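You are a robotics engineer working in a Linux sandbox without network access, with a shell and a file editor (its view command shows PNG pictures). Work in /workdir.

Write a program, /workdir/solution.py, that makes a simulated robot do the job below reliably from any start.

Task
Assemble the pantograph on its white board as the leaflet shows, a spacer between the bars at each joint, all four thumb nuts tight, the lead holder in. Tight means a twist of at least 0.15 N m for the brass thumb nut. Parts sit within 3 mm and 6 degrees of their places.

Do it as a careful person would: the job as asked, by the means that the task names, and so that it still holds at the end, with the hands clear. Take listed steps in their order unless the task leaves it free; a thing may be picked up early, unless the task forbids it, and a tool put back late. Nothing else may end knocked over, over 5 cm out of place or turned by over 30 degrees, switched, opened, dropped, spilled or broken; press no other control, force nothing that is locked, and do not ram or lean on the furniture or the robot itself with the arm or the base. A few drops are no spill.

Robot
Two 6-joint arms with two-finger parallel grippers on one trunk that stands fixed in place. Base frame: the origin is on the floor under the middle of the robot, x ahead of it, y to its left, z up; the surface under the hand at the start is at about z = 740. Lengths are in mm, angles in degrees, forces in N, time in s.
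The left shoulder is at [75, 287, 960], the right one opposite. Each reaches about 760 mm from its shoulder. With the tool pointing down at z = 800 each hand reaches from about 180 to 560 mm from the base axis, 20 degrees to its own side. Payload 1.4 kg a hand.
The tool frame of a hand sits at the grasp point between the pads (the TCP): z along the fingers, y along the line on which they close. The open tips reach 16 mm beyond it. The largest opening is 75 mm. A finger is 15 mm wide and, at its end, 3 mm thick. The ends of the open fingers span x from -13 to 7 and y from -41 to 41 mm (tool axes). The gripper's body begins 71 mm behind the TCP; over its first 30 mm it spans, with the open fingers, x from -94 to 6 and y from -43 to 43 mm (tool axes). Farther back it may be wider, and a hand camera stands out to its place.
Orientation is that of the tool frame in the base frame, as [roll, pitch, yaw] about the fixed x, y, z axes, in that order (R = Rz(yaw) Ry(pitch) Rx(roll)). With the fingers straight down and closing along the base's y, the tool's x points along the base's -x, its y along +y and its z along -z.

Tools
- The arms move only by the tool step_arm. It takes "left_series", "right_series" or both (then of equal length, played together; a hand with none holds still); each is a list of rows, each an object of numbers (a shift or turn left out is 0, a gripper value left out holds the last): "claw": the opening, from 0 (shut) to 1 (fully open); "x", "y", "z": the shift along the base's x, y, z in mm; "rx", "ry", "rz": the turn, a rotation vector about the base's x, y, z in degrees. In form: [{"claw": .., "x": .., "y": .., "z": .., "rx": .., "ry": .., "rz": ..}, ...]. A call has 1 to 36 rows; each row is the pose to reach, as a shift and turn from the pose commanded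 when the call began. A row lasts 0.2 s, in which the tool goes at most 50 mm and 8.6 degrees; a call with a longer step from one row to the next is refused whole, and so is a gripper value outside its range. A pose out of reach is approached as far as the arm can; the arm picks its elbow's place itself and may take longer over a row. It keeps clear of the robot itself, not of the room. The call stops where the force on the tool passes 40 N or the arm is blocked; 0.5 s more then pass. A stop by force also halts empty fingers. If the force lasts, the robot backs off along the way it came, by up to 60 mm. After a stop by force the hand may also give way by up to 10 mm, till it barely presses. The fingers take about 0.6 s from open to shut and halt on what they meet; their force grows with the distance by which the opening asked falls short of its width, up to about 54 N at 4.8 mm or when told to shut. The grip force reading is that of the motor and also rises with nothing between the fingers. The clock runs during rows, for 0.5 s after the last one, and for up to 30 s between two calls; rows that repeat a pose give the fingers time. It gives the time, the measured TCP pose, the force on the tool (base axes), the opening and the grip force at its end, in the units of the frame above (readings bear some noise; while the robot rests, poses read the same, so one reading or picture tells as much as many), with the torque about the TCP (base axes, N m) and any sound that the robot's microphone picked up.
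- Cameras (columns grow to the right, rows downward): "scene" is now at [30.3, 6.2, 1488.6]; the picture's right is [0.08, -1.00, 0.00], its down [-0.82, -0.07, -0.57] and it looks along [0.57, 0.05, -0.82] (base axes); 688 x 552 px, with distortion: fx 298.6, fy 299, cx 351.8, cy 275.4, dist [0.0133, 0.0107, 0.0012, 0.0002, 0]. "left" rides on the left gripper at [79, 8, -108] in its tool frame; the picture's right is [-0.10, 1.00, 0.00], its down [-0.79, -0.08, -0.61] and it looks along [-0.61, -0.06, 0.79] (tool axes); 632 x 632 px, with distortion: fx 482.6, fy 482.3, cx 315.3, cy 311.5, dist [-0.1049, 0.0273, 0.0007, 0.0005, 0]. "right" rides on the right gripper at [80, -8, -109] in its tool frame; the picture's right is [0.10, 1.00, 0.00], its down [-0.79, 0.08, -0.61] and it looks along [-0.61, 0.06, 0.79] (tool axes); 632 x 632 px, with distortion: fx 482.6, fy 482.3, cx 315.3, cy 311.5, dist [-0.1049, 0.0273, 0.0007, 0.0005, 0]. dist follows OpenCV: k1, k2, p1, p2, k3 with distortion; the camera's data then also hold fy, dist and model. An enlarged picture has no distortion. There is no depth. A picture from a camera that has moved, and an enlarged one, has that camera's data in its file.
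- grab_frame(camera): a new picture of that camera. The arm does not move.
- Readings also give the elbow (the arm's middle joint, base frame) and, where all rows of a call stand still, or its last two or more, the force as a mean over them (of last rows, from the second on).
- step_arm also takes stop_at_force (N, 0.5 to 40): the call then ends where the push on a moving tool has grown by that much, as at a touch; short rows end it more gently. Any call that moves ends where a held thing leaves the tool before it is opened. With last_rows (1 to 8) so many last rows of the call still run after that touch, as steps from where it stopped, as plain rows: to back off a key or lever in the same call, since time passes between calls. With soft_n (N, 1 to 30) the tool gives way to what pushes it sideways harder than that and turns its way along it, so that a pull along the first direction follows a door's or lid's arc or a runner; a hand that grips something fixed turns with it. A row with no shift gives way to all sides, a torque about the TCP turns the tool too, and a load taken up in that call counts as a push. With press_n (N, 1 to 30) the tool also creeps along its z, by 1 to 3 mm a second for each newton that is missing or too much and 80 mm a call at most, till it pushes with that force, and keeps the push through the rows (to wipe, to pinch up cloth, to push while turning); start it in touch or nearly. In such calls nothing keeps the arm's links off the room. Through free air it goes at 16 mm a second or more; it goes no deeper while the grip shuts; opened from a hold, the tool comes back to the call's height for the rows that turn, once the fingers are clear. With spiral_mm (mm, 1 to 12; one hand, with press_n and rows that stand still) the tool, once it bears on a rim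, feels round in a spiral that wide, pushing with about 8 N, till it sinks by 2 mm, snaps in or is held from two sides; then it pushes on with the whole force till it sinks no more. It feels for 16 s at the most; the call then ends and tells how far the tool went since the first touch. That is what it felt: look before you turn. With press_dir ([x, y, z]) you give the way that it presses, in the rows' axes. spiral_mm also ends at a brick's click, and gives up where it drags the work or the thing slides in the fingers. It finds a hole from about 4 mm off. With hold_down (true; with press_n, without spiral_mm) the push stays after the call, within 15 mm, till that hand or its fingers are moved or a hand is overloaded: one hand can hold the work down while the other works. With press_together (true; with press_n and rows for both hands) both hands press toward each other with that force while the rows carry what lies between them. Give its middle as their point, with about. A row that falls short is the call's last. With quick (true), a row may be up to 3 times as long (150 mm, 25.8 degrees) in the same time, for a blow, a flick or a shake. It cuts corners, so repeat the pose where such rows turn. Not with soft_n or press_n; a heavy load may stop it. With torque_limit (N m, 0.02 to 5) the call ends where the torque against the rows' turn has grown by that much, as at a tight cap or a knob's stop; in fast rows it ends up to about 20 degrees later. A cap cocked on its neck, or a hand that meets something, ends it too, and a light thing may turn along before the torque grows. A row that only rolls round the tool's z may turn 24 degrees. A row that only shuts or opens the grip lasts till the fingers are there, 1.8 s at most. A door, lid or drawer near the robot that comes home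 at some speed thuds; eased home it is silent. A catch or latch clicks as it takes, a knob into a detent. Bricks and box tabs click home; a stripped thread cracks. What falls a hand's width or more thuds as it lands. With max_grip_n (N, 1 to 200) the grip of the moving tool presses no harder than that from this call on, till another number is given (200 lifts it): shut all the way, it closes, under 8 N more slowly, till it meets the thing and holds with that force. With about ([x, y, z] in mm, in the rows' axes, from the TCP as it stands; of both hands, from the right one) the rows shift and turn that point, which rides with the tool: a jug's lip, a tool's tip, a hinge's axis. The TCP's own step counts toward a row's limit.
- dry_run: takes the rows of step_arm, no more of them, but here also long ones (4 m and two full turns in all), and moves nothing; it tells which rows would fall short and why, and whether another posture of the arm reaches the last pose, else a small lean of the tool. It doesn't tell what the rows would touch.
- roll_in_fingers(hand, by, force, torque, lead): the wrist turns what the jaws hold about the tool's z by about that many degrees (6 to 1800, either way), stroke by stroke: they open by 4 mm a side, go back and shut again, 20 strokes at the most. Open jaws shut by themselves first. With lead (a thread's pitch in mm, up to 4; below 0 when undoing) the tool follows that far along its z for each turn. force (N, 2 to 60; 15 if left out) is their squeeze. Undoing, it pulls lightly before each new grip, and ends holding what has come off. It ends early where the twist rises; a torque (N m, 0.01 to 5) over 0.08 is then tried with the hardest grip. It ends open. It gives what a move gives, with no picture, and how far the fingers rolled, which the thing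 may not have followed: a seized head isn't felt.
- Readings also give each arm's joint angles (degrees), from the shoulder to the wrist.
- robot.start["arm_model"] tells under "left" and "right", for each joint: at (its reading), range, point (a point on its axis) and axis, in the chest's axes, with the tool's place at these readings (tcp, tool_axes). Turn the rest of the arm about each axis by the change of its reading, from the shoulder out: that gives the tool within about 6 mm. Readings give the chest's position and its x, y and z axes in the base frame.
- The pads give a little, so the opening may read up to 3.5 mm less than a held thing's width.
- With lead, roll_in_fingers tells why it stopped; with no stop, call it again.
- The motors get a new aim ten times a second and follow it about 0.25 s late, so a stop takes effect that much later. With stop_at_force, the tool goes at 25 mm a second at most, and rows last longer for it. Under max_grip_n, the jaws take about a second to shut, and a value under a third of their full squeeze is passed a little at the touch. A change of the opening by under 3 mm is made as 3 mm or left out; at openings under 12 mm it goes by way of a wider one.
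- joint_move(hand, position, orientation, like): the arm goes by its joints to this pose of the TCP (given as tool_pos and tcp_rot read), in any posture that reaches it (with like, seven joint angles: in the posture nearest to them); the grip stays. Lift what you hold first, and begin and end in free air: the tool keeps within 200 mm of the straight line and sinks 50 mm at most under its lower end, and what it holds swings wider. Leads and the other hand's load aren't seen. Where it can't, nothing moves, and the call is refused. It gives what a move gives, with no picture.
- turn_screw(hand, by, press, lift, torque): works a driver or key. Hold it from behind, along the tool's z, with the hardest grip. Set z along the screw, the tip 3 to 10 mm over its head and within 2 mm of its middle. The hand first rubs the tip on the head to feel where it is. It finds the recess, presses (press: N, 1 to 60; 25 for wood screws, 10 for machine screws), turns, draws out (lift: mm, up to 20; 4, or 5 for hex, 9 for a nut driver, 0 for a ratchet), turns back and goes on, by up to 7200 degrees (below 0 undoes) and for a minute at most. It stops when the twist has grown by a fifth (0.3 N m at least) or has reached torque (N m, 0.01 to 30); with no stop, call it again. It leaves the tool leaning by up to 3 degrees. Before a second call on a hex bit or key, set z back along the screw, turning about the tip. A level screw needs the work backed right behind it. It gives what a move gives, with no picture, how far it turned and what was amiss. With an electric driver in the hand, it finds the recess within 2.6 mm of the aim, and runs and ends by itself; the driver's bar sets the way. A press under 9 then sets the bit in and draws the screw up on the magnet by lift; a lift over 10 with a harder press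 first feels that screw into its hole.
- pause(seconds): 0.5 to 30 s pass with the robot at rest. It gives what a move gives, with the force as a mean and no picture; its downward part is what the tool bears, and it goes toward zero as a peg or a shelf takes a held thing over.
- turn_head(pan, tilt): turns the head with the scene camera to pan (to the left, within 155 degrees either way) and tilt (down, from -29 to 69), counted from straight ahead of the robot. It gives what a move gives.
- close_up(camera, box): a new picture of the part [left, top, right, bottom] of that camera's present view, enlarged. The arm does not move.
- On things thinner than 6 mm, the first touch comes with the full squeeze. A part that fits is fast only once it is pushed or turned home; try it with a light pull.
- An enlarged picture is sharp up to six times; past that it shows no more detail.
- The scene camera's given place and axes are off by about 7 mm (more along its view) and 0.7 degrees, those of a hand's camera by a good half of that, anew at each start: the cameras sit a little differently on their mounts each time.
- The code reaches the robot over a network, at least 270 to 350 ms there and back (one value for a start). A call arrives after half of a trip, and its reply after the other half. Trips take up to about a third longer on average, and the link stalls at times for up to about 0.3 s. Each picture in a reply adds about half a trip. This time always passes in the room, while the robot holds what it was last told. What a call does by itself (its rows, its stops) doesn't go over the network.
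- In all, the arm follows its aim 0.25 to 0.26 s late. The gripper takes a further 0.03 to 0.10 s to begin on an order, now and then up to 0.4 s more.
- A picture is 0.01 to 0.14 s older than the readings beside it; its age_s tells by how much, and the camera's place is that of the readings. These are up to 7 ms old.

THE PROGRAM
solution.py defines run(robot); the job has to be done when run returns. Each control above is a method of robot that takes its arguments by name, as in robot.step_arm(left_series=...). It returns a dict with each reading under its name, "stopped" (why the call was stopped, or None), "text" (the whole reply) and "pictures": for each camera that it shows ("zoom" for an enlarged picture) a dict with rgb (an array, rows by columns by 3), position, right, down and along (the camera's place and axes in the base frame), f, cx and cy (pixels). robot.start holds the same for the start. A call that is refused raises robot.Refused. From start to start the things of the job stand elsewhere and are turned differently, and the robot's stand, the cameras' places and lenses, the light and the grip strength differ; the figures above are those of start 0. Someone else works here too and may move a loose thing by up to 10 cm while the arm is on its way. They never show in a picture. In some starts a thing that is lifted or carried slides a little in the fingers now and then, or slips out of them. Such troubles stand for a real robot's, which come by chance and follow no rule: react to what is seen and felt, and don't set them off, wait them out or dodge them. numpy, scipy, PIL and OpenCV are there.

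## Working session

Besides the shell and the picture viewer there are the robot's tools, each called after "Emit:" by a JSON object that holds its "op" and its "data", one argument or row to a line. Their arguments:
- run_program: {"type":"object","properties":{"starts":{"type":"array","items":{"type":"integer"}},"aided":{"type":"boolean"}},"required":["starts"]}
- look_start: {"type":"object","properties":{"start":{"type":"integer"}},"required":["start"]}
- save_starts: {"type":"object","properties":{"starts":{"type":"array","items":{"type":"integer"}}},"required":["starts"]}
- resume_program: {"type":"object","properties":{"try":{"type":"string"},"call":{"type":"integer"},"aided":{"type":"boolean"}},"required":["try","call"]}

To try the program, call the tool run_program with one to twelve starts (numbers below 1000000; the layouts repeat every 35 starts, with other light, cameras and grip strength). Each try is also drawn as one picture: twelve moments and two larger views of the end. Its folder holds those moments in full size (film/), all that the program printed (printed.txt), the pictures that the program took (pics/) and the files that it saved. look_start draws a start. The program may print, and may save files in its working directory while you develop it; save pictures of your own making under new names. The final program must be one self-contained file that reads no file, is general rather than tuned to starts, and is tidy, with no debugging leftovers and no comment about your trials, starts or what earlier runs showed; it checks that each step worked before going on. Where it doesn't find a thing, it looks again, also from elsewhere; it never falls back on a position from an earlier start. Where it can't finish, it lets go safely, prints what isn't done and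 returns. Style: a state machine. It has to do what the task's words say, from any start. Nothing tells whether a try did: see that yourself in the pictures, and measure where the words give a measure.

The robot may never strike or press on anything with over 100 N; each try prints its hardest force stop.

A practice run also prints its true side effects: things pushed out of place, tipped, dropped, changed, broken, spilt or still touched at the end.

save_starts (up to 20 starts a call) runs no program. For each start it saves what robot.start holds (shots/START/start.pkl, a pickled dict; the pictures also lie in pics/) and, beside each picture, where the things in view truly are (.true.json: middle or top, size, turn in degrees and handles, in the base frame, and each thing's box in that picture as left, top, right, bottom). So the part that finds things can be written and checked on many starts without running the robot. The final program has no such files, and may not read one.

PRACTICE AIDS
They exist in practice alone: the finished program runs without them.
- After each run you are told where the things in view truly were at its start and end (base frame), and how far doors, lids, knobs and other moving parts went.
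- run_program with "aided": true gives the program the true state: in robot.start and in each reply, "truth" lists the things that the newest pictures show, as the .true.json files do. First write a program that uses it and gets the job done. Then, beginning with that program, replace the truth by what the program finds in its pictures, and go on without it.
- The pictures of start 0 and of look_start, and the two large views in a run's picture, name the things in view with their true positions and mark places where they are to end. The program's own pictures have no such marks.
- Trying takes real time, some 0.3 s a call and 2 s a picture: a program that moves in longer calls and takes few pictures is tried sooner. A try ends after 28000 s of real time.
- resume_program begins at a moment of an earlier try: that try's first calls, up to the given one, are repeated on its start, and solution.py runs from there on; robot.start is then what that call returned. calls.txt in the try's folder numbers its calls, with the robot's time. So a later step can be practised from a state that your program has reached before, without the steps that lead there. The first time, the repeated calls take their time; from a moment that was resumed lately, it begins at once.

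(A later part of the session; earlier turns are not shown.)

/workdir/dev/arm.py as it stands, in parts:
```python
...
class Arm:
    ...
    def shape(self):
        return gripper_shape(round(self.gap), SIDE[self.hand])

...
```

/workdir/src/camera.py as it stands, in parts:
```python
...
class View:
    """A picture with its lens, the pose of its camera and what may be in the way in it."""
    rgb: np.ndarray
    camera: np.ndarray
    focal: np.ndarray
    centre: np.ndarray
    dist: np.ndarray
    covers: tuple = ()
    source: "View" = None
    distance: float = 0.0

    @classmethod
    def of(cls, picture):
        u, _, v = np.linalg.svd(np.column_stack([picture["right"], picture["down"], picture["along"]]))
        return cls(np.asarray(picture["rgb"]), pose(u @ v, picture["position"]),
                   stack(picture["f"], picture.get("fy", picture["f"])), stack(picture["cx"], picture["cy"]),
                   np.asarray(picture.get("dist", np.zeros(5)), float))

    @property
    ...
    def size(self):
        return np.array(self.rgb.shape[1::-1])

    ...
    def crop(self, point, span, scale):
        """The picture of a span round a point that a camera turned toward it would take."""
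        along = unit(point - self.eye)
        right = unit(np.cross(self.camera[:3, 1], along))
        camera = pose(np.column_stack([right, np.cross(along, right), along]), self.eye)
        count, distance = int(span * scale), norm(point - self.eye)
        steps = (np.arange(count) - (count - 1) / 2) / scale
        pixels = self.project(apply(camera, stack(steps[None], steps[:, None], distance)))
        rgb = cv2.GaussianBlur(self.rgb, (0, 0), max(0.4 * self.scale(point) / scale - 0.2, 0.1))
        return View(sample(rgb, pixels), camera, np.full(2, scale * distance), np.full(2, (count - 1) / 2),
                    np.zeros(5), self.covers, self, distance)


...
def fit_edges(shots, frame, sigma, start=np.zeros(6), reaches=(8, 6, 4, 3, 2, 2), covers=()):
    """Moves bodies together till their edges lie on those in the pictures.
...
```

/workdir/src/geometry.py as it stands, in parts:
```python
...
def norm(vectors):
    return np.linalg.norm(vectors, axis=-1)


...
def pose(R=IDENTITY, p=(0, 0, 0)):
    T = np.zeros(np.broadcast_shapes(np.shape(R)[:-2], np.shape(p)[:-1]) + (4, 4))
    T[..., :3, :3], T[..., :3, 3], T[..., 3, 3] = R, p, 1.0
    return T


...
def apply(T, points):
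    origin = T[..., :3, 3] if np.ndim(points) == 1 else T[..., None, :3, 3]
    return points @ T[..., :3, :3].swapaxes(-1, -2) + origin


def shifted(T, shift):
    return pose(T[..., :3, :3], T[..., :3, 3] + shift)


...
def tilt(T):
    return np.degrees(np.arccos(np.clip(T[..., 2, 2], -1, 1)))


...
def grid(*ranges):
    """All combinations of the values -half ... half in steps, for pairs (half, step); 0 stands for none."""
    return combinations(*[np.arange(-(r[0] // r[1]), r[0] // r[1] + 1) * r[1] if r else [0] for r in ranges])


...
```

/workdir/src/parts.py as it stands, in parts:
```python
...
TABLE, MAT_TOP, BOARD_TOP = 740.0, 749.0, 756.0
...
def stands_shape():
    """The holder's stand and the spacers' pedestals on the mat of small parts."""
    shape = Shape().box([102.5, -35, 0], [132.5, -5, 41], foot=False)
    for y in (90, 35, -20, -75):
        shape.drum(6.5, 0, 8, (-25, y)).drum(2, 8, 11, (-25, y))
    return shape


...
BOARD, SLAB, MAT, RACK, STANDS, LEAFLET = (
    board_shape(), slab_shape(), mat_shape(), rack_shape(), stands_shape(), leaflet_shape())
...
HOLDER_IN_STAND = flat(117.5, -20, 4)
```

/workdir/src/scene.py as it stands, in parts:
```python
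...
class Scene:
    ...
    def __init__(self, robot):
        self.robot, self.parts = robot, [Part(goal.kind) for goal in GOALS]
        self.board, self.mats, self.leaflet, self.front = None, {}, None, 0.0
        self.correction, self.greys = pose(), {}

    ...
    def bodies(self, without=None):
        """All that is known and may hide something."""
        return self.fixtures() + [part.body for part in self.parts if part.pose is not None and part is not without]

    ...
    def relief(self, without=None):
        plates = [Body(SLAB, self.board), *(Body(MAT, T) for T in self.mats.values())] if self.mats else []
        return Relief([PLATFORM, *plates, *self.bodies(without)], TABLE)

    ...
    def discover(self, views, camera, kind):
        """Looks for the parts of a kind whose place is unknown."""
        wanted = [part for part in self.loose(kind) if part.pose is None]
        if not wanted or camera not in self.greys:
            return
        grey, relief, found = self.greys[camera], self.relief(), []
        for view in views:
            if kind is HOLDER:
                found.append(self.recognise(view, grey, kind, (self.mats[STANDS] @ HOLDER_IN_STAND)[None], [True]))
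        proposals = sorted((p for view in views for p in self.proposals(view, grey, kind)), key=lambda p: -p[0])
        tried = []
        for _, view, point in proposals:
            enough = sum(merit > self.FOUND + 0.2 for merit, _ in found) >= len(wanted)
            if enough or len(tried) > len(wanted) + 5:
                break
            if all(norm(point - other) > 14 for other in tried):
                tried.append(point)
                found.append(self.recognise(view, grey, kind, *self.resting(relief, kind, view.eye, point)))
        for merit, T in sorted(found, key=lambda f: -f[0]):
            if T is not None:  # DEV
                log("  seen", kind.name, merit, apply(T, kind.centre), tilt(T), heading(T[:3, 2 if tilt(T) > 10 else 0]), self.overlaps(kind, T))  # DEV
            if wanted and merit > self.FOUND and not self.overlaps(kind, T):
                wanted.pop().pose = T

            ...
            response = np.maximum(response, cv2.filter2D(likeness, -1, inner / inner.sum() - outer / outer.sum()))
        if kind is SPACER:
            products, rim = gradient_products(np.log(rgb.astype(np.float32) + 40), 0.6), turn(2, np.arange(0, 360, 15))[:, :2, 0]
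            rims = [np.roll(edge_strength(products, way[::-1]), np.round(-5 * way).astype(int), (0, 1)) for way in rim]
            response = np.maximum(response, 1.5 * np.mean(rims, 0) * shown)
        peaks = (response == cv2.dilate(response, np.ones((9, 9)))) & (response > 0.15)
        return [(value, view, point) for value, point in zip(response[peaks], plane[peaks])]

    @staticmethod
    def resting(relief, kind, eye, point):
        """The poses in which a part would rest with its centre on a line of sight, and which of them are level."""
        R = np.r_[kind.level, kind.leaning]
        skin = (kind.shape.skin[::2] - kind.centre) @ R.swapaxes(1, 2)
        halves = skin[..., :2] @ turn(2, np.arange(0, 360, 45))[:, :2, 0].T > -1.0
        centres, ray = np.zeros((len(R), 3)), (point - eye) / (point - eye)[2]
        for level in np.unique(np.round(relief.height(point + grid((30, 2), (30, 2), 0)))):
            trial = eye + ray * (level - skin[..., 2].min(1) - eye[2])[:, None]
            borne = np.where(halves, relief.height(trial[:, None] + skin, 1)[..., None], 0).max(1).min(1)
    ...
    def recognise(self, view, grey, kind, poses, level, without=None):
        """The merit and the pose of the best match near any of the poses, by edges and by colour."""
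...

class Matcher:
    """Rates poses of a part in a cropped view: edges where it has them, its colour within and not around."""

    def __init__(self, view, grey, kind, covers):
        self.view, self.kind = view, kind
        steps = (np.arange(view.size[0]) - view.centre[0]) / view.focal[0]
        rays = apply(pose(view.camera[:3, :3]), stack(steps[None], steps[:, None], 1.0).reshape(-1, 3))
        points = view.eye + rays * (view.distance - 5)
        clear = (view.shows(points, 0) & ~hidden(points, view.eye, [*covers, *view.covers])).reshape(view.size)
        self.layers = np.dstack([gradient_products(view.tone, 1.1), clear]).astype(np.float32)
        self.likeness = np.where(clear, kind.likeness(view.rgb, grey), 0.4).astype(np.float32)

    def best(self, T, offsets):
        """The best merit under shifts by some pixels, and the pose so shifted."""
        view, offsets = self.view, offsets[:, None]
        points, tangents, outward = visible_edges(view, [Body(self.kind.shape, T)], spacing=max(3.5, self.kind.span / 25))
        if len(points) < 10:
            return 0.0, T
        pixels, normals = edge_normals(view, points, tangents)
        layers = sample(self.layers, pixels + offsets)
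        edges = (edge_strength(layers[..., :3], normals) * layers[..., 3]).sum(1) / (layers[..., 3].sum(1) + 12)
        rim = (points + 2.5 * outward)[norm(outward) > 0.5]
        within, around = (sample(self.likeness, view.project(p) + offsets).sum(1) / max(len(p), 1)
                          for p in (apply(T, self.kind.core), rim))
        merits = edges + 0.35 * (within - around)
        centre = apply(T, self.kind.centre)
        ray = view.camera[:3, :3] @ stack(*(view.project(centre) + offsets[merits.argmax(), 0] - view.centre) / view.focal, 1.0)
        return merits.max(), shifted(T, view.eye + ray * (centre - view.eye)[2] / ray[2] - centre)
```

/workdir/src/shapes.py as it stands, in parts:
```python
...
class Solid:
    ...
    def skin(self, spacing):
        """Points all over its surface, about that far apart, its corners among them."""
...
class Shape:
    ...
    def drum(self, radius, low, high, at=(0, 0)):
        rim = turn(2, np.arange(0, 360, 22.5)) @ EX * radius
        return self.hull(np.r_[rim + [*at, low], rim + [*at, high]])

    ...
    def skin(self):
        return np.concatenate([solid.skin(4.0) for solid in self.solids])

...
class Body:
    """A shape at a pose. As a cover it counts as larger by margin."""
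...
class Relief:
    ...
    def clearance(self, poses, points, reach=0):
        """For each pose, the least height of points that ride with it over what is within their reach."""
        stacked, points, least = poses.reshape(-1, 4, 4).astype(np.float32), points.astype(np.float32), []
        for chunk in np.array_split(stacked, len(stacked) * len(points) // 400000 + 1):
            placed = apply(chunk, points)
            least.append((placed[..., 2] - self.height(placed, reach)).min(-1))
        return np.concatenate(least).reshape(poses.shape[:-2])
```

View /tmp/m.png

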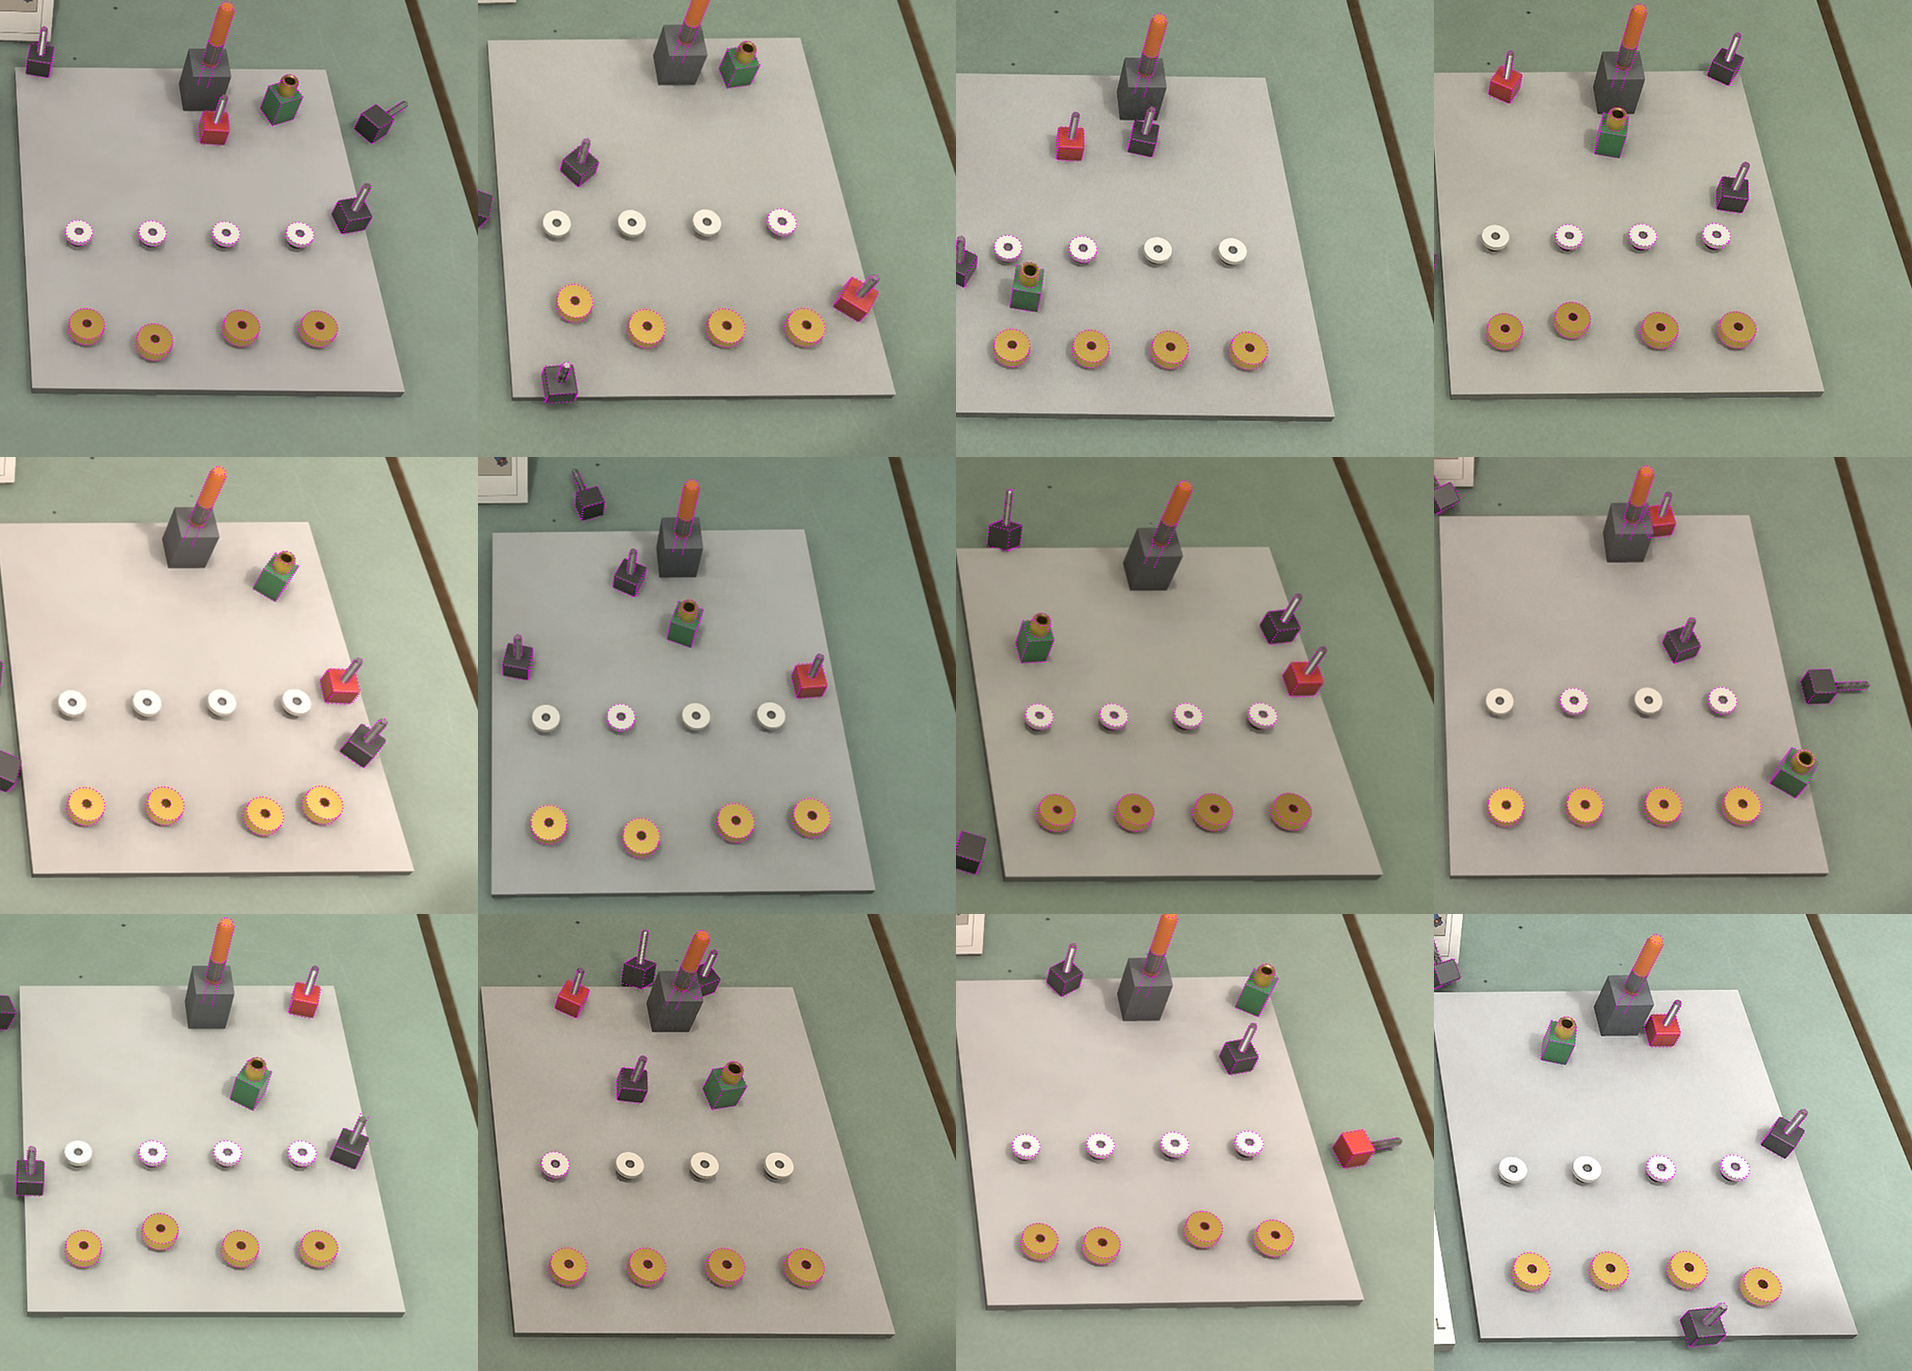

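```bash
cd /workdir/src
python3 - <<'E'
s=open('scene.py').read()
a=s.index('    @staticmethod\n    def resting'); b=s.index('class Matcher')
s=s[:a]+'''    def recognise(self, view, grey, kind, point, relief):
        """The merit and the pose of the best match near a point, in any attitude in which the kind may rest."""
        R, covers = np.r_[kind.level, kind.leaning], self.bodies()
        poses = settled(kind, pose(R, point - R @ kind.centre), view.eye, relief, 3.0)
        rough, exact = (Matcher(view, grey, kind, apply(poses[0], kind.centre), scale, covers)
                        for scale in (1.3, np.clip(view.scale(point), 1.8, 3.5)))
        trials = [rough.best(T, grid((12, 1.5), (12, 1.5))) for T in poses]
        order, results = np.argsort([-merit for merit, _ in trials]), []
        for k in [*order[order < len(kind.level)][:3], *order[order >= len(kind.level)][:4]]:
            T, leans = trials[k][1], k >= len(kind.level)
            for reaches in ((5, 4, 3), (3, 2, 2)):
                T = settled(kind, T[None], view.eye, relief, 0.5)[0]
                sigma = [6, 6, 1, 8, 8, 8] if leans else [6, 6, 0.5, 0.5, 0.5, 8]
                T = fit_edges([(exact.view, [Body(kind.shape, T)])], pose(p=apply(T, kind.centre)), sigma,
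                              reaches=reaches, covers=covers).motion @ T
            results.append((exact.best(T)[0] - 0.025 * leans - 0.015 * (tilt(T) > 10), T))
        return max(results, key=lambda result: result[0])


def settled(kind, poses, eye, relief, step):
    """Slides each pose along its line of sight to the lowest place at which the part is clear of the relief."""
    rays = apply(poses, kind.centre) - eye
    lifts = TABLE - apply(poses, kind.shape.skin)[..., 2].min(1) + np.arange(0, 60, step)[:, None]
    trials = shifted(poses, lifts[..., None] * rays / rays[:, 2:])
    free = relief.clearance(trials, kind.shape.skin[::math.ceil(step)]) > -0.4
    return trials[free.argmax(0), np.arange(len(poses))]


'''+s[b:]
s=s.replace('''    def __init__(self, view, grey, kind, covers):
        self.view, self.kind = view, kind
''','''    def __init__(self, whole, grey, kind, point, scale, covers):
        self.view = view = whole.crop(point, kind.span + 30, scale)
        self.kind = kind
''').replace("rays * (view.distance - 5)","rays * (norm(point - view.eye) - kind.size[1] / 2)").replace("def best(self, T, offsets):","def best(self, T, offsets=np.zeros((1, 2))):")
s=s.replace('''        for view in views:
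            if kind is HOLDER:
                found.append(self.recognise(view, grey, kind, (self.mats[STANDS] @ HOLDER_IN_STAND)[None], [True]))
''','''        if kind is HOLDER:
            home = self.mats[STANDS] @ HOLDER_IN_STAND
            found = [Matcher(view, grey, kind, apply(home, kind.centre), 1.8, self.bodies()).best(home, grid((4, 1), (4, 1)))
                     for view in views]
''').replace("self.recognise(view, grey, kind, *self.resting(relief, kind, view.eye, point))","self.recognise(view, grey, kind, point, relief)")
s=s.replace("merit > self.FOUND + 0.2","merit > self.FOUND + 0.15")
open('scene.py','w').write(s)
s=open('camera.py').read()
s=s.replace("    distance: float = 0.0\n","").replace("self.covers, self, distance)","self.covers, self)")
open('camera.py','w').write(s)
s=open('parts.py').read()
s=s.replace("shape.drum(6.5, 0, 8, (-25, y)).drum(2, 8, 11, (-25, y))","shape.drum(6.5, 0, 8, (-25, y))")
open('parts.py','w').write(s)
E
python3 -m cProfile -s cumtime t_survey.py v 13 2>&1 | cut -c1-150 | head -75
```

```text
board 0.9 958 [ 0.93 -0.66 -3.46 -0.35 -0.42 -0.12]
  seen long blue bar 1.01 [557.9  537.44 766.2 ] 0.56 -0.2 False
  seen long brown bar 0.93 [557.49 419.59 766.14] 0.39 179.79 False
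  seen short pale bar 1.03 [557.2  361.63 766.13] 0.64 179.77 False
  seen short pale bar 1.02 [557.76 479.57 766.11] 0.61 179.75 False
  seen lead holder 0.77 [ 672.43 -190.62  833.95] 0.0 -0.23 False
  seen lead holder 0.0 [ 672.43 -190.62  833.95] 0.0 -0.23 True
  seen lead holder 0.0 [ 672.43 -190.62  833.95] 0.0 -0.23 True
  seen green pencil socket 0.87 [ 590.   -214.37  763.02] 0.59 56.19 False
  seen red tracer pivot 0.93 [ 680.29 -270.5   757.99] 0.07 72.76 False
  seen thumb nut 0.93 [450.37 -79.74 757.53] 0.22 -0.44 False
  seen thumb nut 0.92 [ 449.92 -189.68  757.53] 0.18 0.08 False
  seen thumb nut 0.92 [ 449.7  -244.67  757.53] 0.19 0.22 False
  seen thumb nut 0.91 [ 464.14 -134.77  757.53] 0.2 0.15 False
  seen black pivot 0.95 [ 534.01 -280.81  758.98] 89.75 -28.75 False
  seen black pivot 0.87 [509.54 -43.84 758.  ] 0.15 -2.72 False
  seen black pivot 0.75 [673.4  -23.12 752.67] 67.13 108.41 False
  seen spacer 0.72 [530.59 -80.07 760.03] 0.15 0.09 False
  seen spacer 0.71 [ 529.86 -245.07  760.02] 0.11 -0.13 False
  seen spacer 0.69 [ 530.1  -190.08  760.02] 0.12 -0.12 False
  seen spacer 0.69 [ 530.37 -135.07  760.02] 0.12 0.16 False
  seen spacer 0.41 [651.84 519.69 774.33] 52.73 90.1 False
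  seen spacer 0.39 [ 445.6  -187.58  768.39] 27.02 152.98 False
  seen spacer 0.38 [447.9  -79.02 765.  ] 0.01 0.0 False
  seen spacer 0.37 [ 461.59 -133.85  765.  ] 0.02 0.0 False
  seen spacer 0.36 [ 447.24 -243.47  765.  ] 0.03 0.0 False
  seen spacer 0.34 [ 518.8  -272.67  771.99] 0.02 -0.16 False
13 t 40.4 front -196 missing [] ('black pivot', [533.0, -276.0, 772.0], [12.4, -6.4, -12.9], 0, 90)
         6193719 function calls (6172191 primitive calls) in 43.204 seconds

   Ordered by: cumulative time

   ncalls  tottime  percall  cumtime  percall filename:lineno(function)
    544/1    0.011    0.000   43.220   43.220 {built-in method builtins.exec}
        1    0.001    0.001   43.220   43.220 t_survey.py:1(<module>)
        1    0.000    0.000   40.432   40.432 t_survey.py:11(survey)
        1    0.003    0.003   40.346   40.346 scene.py:114(survey)
        9    0.011    0.001   30.656    3.406 scene.py:146(discover)
       23    0.046    0.002   23.272    1.012 scene.py:202(recognise)
     3419    1.586    0.000   14.671    0.004 scene.py:243(best)
        7    0.026    0.004    9.533    1.362 camera.py:179(align)
    28597    4.207    0.000    9.018    0.000 camera.py:33(project)
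       40    0.004    0.000    8.987    0.225 {built-in method builtins.sum}
       14    0.005    0.000    8.982    0.642 camera.py:181(<genexpr>)
        7    0.049    0.007    8.977    1.282 camera.py:165(search_edges)
     4281    0.284    0.000    6.800    0.002 camera.py:83(visible_edges)
        1    0.000    0.000    6.685    6.685 scene.py:64(find_board)
20893/20749    0.030    0.000    6.327    0.000 {built-in method builtins.sorted}
      890    0.003    0.000    6.296    0.007 scene.py:156(<genexpr>)
       27    0.286    0.011    6.294    0.233 scene.py:178(proposals)
     4358    2.788    0.001    5.867    0.001 shapes.py:112(hidden)
     4368    0.543    0.000    5.439    0.001 camera.py:95(edge_normals)
8673/4455    0.542    0.000    5.025    0.001 camera.py:45(shows)
      273    0.250    0.001    4.542    0.017 camera.py:137(fit_edges)
       49    0.039    0.001    4.213    0.086 scene.py:233(__init__)
   153600    4.206    0.000    4.206    0.000 {method 'reduce' of 'numpy.ufunc' objects}
    81501    3.867    0.000    3.965    0.000 geometry.py:71(apply)
    14696    0.236    0.000    3.909    0.000 camera.py:63(sample)
    10251    1.424    0.000    3.851    0.000 scene.py:253(<genexpr>)
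      423    3.755    0.009    3.755    0.009 {filter2D}
       69    0.001    0.000    3.485    0.051 scene.py:206(<genexpr>)
        2    0.000    0.000    2.827    1.414 scene.py:87(find_mat)
    14696    2.591    0.000    2.591    0.000 {remap}
    652/2    0.006    0.000    2.240    1.120 <frozen importlib._bootstrap>:1349(_find_and_load)
    650/2    0.005    0.000    2.240    1.120 <frozen importlib._bootstrap>:1304(_find_and_load_unlocked)
    622/2    0.004    0.000    2.240    1.120 <frozen importlib._bootstrap>:911(_load_unlocked)
    510/2    0.003    0.000    2.240    1.120 <frozen importlib._bootstrap_external>:1017(exec_module)
   1536/5    0.016    0.000    2.239    0.448 <frozen importlib._bootstrap>:480(_call_with_frames_removed)
        1    0.001    0.001    2.224    2.224 lib.py:1(<module>)
    57448    0.125    0.000    2.170    0.000 geometry.py:26(norm)
       72    0.006    0.000    2.072    0.029 __init__.py:1(<module>)
    57448    0.662    0.000    2.033    0.000 _linalg.py:2623(norm)
     3586    1.761    0.000    2.011    0.001 camera.py:107(edge_strength)
    46550    0.256    0.000    1.859    0.000 geometry.py:34(stack)
     4358    0.635    0.000    1.799    0.000 shapes.py:86(outline)
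```

```bash
cd /workdir; ls; ls src dev; wc -l src/*.py dev/*.py; cat src/order.txt
```

```text
dev
old
pics
runs
shots
solution.py
src
start0
dev:
a1.py
a2.py
a3.py
a4.py
arm.py
build.py
cal_007_start10.pkl
cal_007_start3.pkl
devlib.py
e1.py
e2.py
e2lib.py
e3.py
e4.py
e5.py
e6.py
e7.py
e8.py
e9.py
exp.py
fit.py
harness.py
kin.py
layouts.py
mont.py
order.txt
ov.py
parts.py
shapes.py
vis.py

src:
camera.py
geometry.py
kinds.py
lib.py
order.txt
parts.py
scene.py
shapes.py
t_survey.py
   187 src/camera.py
   164 src/geometry.py
   181 src/kinds.py
    23 src/lib.py
    94 src/parts.py
   258 src/scene.py
   166 src/shapes.py
    34 src/t_survey.py
    33 dev/a1.py
    37 dev/a2.py
    24 dev/a3.py
    31 dev/a4.py
   168 dev/arm.py
     5 dev/build.py
    19 dev/devlib.py
    15 dev/e1.py
    74 dev/e2.py
   124 dev/e2lib.py
    29 dev/e3.py
    57 dev/e4.py
    32 dev/e5.py
    17 dev/e6.py
    36 dev/e7.py
    26 dev/e8.py
    34 dev/e9.py
    37 dev/exp.py
   123 dev/fit.py
    77 dev/harness.py
   112 dev/kin.py
    14 dev/layouts.py
    13 dev/mont.py
     9 dev/ov.py
    47 dev/parts.py
    98 dev/shapes.py
    64 dev/vis.py
  2462 total
geometry.py shapes.py camera.py parts.py kinds.py scene.py
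```

```bash
cd /workdir/src; cat geometry.py shapes.py
```

```text
"""Assembles the pantograph: pivots, lower bars, spacers, upper bars, thumb nuts, lead holder.

Things are found by fitting models of their edges to the pictures. The white board is the
reference for all places, and each arm is calibrated against it. Lengths are in mm, angles
in degrees; a pose is a 4 x 4 matrix, and most helpers also take stacks of them.
"""
import functools
import itertools
import math
from dataclasses import dataclass, field
from enum import Enum, auto

import cv2
import numpy as np
from scipy.optimize import least_squares
from scipy.spatial import ConvexHull
from scipy.spatial.transform import Rotation


# ---------------------------------------------------------------- poses

IDENTITY = np.eye(3)
EX, EY, EZ = IDENTITY


def norm(vectors):
    return np.linalg.norm(vectors, axis=-1)


def unit(vectors):
    return vectors / (norm(vectors)[..., None] + 1e-12)


def stack(*columns):
    return np.stack(np.broadcast_arrays(*columns), -1).astype(float)


def turn(axis, angle):
    """The rotation about a coordinate axis (0, 1 or 2)."""
    c, s = np.cos(np.radians(angle)), np.sin(np.radians(angle))
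    R = np.tile(IDENTITY, np.shape(angle) + (1, 1))
    i, j = (axis + 1) % 3, (axis + 2) % 3
    R[..., i, i], R[..., i, j], R[..., j, i], R[..., j, j] = c, -s, s, c
    return R


def rot(vector):
    matrices = Rotation.from_rotvec(np.radians(vector).reshape(-1, 3)).as_matrix()
    return matrices.reshape(np.shape(vector) + (3,))


def rotvec(R):
    return np.degrees(Rotation.from_matrix(R.reshape(-1, 3, 3)).as_rotvec()).reshape(R.shape[:-1])


def pose(R=IDENTITY, p=(0, 0, 0)):
    T = np.zeros(np.broadcast_shapes(np.shape(R)[:-2], np.shape(p)[:-1]) + (4, 4))
    T[..., :3, :3], T[..., :3, 3], T[..., 3, 3] = R, p, 1.0
    return T


def flat(x, y, z, yaw=0.0):
    return pose(turn(2, yaw), stack(x, y, z))


def inv(T):
    R = T[..., :3, :3].swapaxes(-1, -2)
    return pose(R, -(R @ T[..., :3, 3:])[..., 0])


def apply(T, points):
    origin = T[..., :3, 3] if np.ndim(points) == 1 else T[..., None, :3, 3]
    return points @ T[..., :3, :3].swapaxes(-1, -2) + origin


def shifted(T, shift):
    return pose(T[..., :3, :3], T[..., :3, 3] + shift)


def raised(T, height):
    return shifted(T, stack(0, 0, height))


def difference(a, b):
    """The shift and the rotation vector that take pose b to pose a."""
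    turned = rotvec(a[..., :3, :3] @ b[..., :3, :3].swapaxes(-1, -2))
    return np.concatenate([a[..., :3, 3] - b[..., :3, 3], turned], -1)


def displaced(T, change):
    return pose(rot(change[..., 3:]) @ T[..., :3, :3], T[..., :3, 3] + change[..., :3])


def twist(frame, vector):
    """The motion by a shift and a rotation vector that are given in a frame."""
    return frame @ pose(rot(vector[..., 3:]), vector[..., :3]) @ inv(frame)


def heading(vector):
    return np.degrees(np.arctan2(vector[..., 1], vector[..., 0]))


def tilt(T):
    return np.degrees(np.arccos(np.clip(T[..., 2, 2], -1, 1)))


def tool_rot(yaw, pitch):
    """Fingers down and the camera behind them, then leaning back by pitch and heading along yaw."""
    return turn(2, yaw) @ turn(1, 180.0 - np.asarray(pitch))


def combinations(*values):
    return np.array(list(itertools.product(*values)), float)


def grid(*ranges):
    """All combinations of the values -half ... half in steps, for pairs (half, step); 0 stands for none."""
    return combinations(*[np.arange(-(r[0] // r[1]), r[0] // r[1] + 1) * r[1] if r else [0] for r in ranges])


# ---------------------------------------------------------------- kinematics

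SIDE = {"left": 1.0, "right": -1.0}
ARM_BASE = {hand: np.array([60.0, 300.0 * side, 960.0]) for hand, side in SIDE.items()}
JOINT_LOW = np.array([-145.0, -85.0, 22.0, -86.5, 4.0, -116.0])
JOINT_HIGH = np.array([170.0, 115.0, 172.0, 86.5, 176.0, 116.0])
SHOULDER, UPPER_ARM, FOREARM, FOREARM_BEND, WRIST_LINK = 20.0, 264.0, 252.24, 13.76, 74.0
WRIST_IN_TOOL = np.array([-44.0, 0.0, -166.3])


def link_angles(q):
    """How far the upper arm, the forearm and the wrist link lean from the vertical, in radians."""
    return np.radians([q[..., 1], q[..., 1] + q[..., 2] - FOREARM_BEND, q[..., 1] + q[..., 2] + q[..., 3]])


def forward(hand, q):
    """The tool's pose for six joint angles."""
    side, (a, b, c) = SIDE[hand], link_angles(q)
    wrist = stack(SHOULDER + UPPER_ARM * np.sin(a) + FOREARM * np.sin(b) + WRIST_LINK * np.sin(c), 0,
                  UPPER_ARM * np.cos(a) + FOREARM * np.cos(b) + WRIST_LINK * np.cos(c))
    R = turn(1, np.degrees(c)) @ turn(0, -side * (q[..., 4] - 90)) @ turn(2, -side * q[..., 5])
    return pose(turn(2, -side * q[..., 0]), ARM_BASE[hand]) @ pose(R, wrist - R @ WRIST_IN_TOOL)


def inverse(hand, T):
    """The joint angles for a pose, elbow up; out of reach, the arm is stretched toward it."""
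    side, wrist = SIDE[hand], apply(T, WRIST_IN_TOOL) - ARM_BASE[hand]
    R = turn(2, -heading(wrist)) @ T[..., :3, :3]
    lean = np.arctan2(R[..., 0, 2], R[..., 2, 2]) % (2 * np.pi)
    swing, roll = np.arcsin(np.clip(-R[..., 1, 2], -1, 1)), np.arctan2(R[..., 1, 0], R[..., 1, 1])
    out = norm(wrist[..., :2]) - SHOULDER - WRIST_LINK * np.sin(lean)
    up = wrist[..., 2] - WRIST_LINK * np.cos(lean)
    bend = np.arccos(np.clip((out ** 2 + up ** 2 - UPPER_ARM ** 2 - FOREARM ** 2) / (2 * UPPER_ARM * FOREARM), -1, 1))
    rise = np.arctan2(out, up) - np.arctan2(FOREARM * np.sin(bend), UPPER_ARM + FOREARM * np.cos(bend))
    q = np.degrees(stack(-side * np.radians(heading(wrist)), rise, bend, lean - rise - bend, -side * swing, -side * roll))
    return q + [0, 0, FOREARM_BEND, -FOREARM_BEND, 90, 0]


def gravity_loads(hand, q):
    """Rough torques (N m) that the arm's own weight puts on its joints."""
    (a, b, c), swing = link_angles(q), np.radians(q[..., 4] - 90)
    wrist = (0.8 + 0.52 * np.cos(swing)) * np.sin(c)
    elbow = wrist + 4.9 * np.sin(b)
    return stack(0, elbow + 7.9 * np.sin(a), elbow, wrist, 0.52 * np.sin(swing) * np.cos(c), 0)
# ---------------------------------------------------------------- shapes

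CONVEX, CONCAVE, ROD_LEFT, ROD_RIGHT = range(4)


class Solid:
    """A convex body."""

    def __init__(self, corners):
        self.corners = np.asarray(corners, float)
        hull = ConvexHull(self.corners)
        self.planes, self.faces = np.unique(np.round(hull.equations, 5), axis=0), self.corners[hull.simplices]
        self.centre = (self.corners.min(0) + self.corners.max(0)) / 2
        self.radius = norm(self.corners - self.centre).max()

    def skin(self, spacing):
        """Points all over its surface, about that far apart, its corners among them."""
        points = [self.corners]
        for a, b, c in self.faces:
            count = math.ceil(2 * max(norm(a - b), norm(b - c), norm(c - a)) / spacing)
            shares = combinations(range(count + 1), range(count + 1)) / count
            points.append(a + shares[shares.sum(1) <= 1.0001] @ np.array([b - a, c - a]))
        points = np.concatenate(points)
        points = points[np.argsort(-self.depth(points, 2), kind="stable")]
        _, first = np.unique(np.round((points - self.centre) / spacing), axis=0, return_index=True)
        return np.unique(np.r_[self.corners, points[first]], axis=0)

    def depth(self, points, rank=1):
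        """How far points lie outside the nearest face (or the second nearest); below 0 inside."""
        return np.sort(points @ self.planes[:, :3].T + self.planes[:, 3], -1)[..., -rank]


class Shape:
    """A rigid thing as convex solids (for hiding and touching) and sampled edges (for fitting)."""

    STEP = 0.5

    def __init__(self):
        self.solids, self.edges = [], np.zeros((0, 14))

    def _add(self, points, tangents, first, second, radius, mode):
        columns = [np.broadcast_to(c, points.shape) for c in (points, tangents, first, second)]
        self.edges = np.r_[self.edges, np.hstack(columns + [np.broadcast_to([radius, mode], (len(points), 2))])]
        return self

    def line(self, a, b, first=EZ, second=0.0, radius=0.0, mode=CONVEX):
        """An edge between faces with the normals first and second, rounded by radius."""
        a, b = np.asarray(a, float), np.asarray(b, float)
        count = max(1, int(norm(b - a) / self.STEP))
        return self._add(a + np.outer((np.arange(count) + 0.5) / count, b - a), unit(b - a), first, second, radius, mode)

    def ring(self, radius, z, up=1.0, out=1.0, mode=CONVEX, at=(0, 0)):
        radial = turn(2, np.linspace(0, 360, int(2 * np.pi * radius / self.STEP), endpoint=False)) @ EX
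        return self._add(radial * radius + [*at, z], np.cross(EZ, radial), EZ * up, radial * out, 0.0, mode)

    def rod(self, radius, low, high, at=(0, 0)):
        for mode in (ROD_LEFT, ROD_RIGHT):
            self.line([*at, low], [*at, high], 0.0, 0.0, radius, mode)
        return self

    def hull(self, corners):
        self.solids.append(Solid(corners))
        return self

    def block(self, low, high):
        return self.hull(combinations(*zip(low, high)))

    def drum(self, radius, low, high, at=(0, 0)):
        rim = turn(2, np.arange(0, 360, 22.5)) @ EX * radius
        return self.hull(np.r_[rim + [*at, low], rim + [*at, high]])

    def box(self, low, high, radius=0.0, foot=True):
        """A block with its twelve edges, rounded by radius; those of its foot may be left out."""
        inner = np.array([low, high], float) + [[radius], [-radius]]
        for k, si, sj in itertools.product(range(3), (0, 1), (0, 1)):
            i, j, ends = (k + 1) % 3, (k + 2) % 3, inner.copy()
            ends[:, i], ends[:, j] = inner[si, i], inner[sj, j]
            if foot or ends[1, 2] > inner[0, 2]:
                self.line(*ends, IDENTITY[i] * (2 * si - 1), IDENTITY[j] * (2 * sj - 1), radius)
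        return self.block(low, high)

    def skin(self):
        return np.concatenate([solid.skin(4.0) for solid in self.solids])

    def outline(self, eye, stride):
        """The edge points that face an eye, their tangents and, on the silhouette, the way out."""
        e = self.edges[stride // 2::stride]
        point, tangent, first, second, radius, mode = e[:, :3], e[:, 3:6], e[:, 6:9], e[:, 9:12], e[:, 12:13], e[:, 13]
        ray = unit(eye - point)
        facing = stack((first * ray).sum(1), (second * ray).sum(1))
        is_rod, crease, across = mode >= ROD_LEFT, (facing > 0.02).all(1), np.cross(tangent, ray)
        keep = np.where(mode == CONCAVE, (facing > 0.12).all(1), (facing > 0.02).any(1) | is_rod) & (norm(across) > 0.2)
        sign = np.where(is_rod, np.where(mode == ROD_LEFT, 1.0, -1.0), np.sign((across * (first + second)).sum(1)))
        out = np.where(crease[:, None], (first + second) * 0.7071, unit(across) * sign[:, None])
        rim = (~crease & (norm(second) > 0) | is_rod)[:, None]
        return (point + radius * out)[keep], tangent[keep], (out * rim)[keep]


@dataclass(eq=False)
class Body:
    """A shape at a pose. As a cover it counts as larger by margin."""
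    shape: Shape
    pose: np.ndarray
    margin: float = -0.35


def moved(bodies, motion):
    return [Body(body.shape, motion @ body.pose, body.margin) for body in bodies]


def hidden(points, eye, bodies):
    """Which points lie behind one of the bodies, as seen from the eye."""
    result = np.zeros(len(points), bool)
    for body in bodies:
        start, rays = apply(inv(body.pose), eye), (points - eye) @ body.pose[:3, :3]
        squares = (rays * rays).sum(1)
        for solid in body.shape.solids:
            share = np.clip(rays @ (solid.centre - start) / squares, 0, 1)
            near = norm(start + rays * share[:, None] - solid.centre) < solid.radius + abs(body.margin)
            index = np.flatnonzero(near & ~result)
            if len(index):
                slope = rays[index] @ solid.planes[:, :3].T
                slope[np.abs(slope) < 1e-9] = 1e-9
                cut = (body.margin - solid.planes[:, :3] @ start - solid.planes[:, 3]) / slope
                enter, leave = np.where(slope < 0, cut, 0).max(1), np.where(slope > 0, cut, 1).min(1)
                result[index] = np.maximum(enter, 0) < np.minimum(leave, 1)
    return result


class Relief:
    """The height of everything on the table, on a grid of millimetres."""

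    LOW, SIZE = np.array([-100, -850]), np.array([1100, 1700])

    def __init__(self, bodies, ground):
        self.levels = {0: np.full(self.SIZE, ground, np.float32)}
        for body in bodies:
            for solid in body.shape.solids:
                self._draw(solid, body.pose)

    def _draw(self, solid, T):
        corners = apply(T, solid.corners)[:, :2] - self.LOW
        low, high = (np.clip(v, 0, self.SIZE).astype(int) for v in (corners.min(0), corners.max(0) + 2))
        x, y = np.ogrid[low[0]:high[0], low[1]:high[1]]
        top, bottom = np.inf, -np.inf
        for a, b, c, d in solid.planes @ inv(T):
            z = -(a * (x + self.LOW[0]) + b * (y + self.LOW[1]) + d) / (c if abs(c) > 1e-6 else 1e-6)
            top, bottom = (top, np.maximum(bottom, z)) if c < -1e-6 else (np.minimum(top, z), bottom)
        patch = self.levels[0][low[0]:high[0], low[1]:high[1]]
        patch[:] = np.where(top > bottom, np.maximum(patch, top), patch)

    def height(self, points, reach=0):
        """The greatest height within a reach of each point."""
        if reach not in self.levels:
            self.levels[reach] = cv2.dilate(self.levels[0], cv2.getStructuringElement(cv2.MORPH_ELLIPSE, (2 * reach + 1,) * 2))
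        i, j = (np.clip(points[..., k] + (0.5 - self.LOW[k]), 0, self.SIZE[k] - 1).astype(np.int32) for k in (0, 1))
        return self.levels[reach][i, j]

    def clearance(self, poses, points, reach=0):
        """For each pose, the least height of points that ride with it over what is within their reach."""
        stacked, points, least = poses.reshape(-1, 4, 4).astype(np.float32), points.astype(np.float32), []
        for chunk in np.array_split(stacked, len(stacked) * len(points) // 400000 + 1):
            placed = apply(chunk, points)
            least.append((placed[..., 2] - self.height(placed, reach)).min(-1))
        return np.concatenate(least).reshape(poses.shape[:-2])
```

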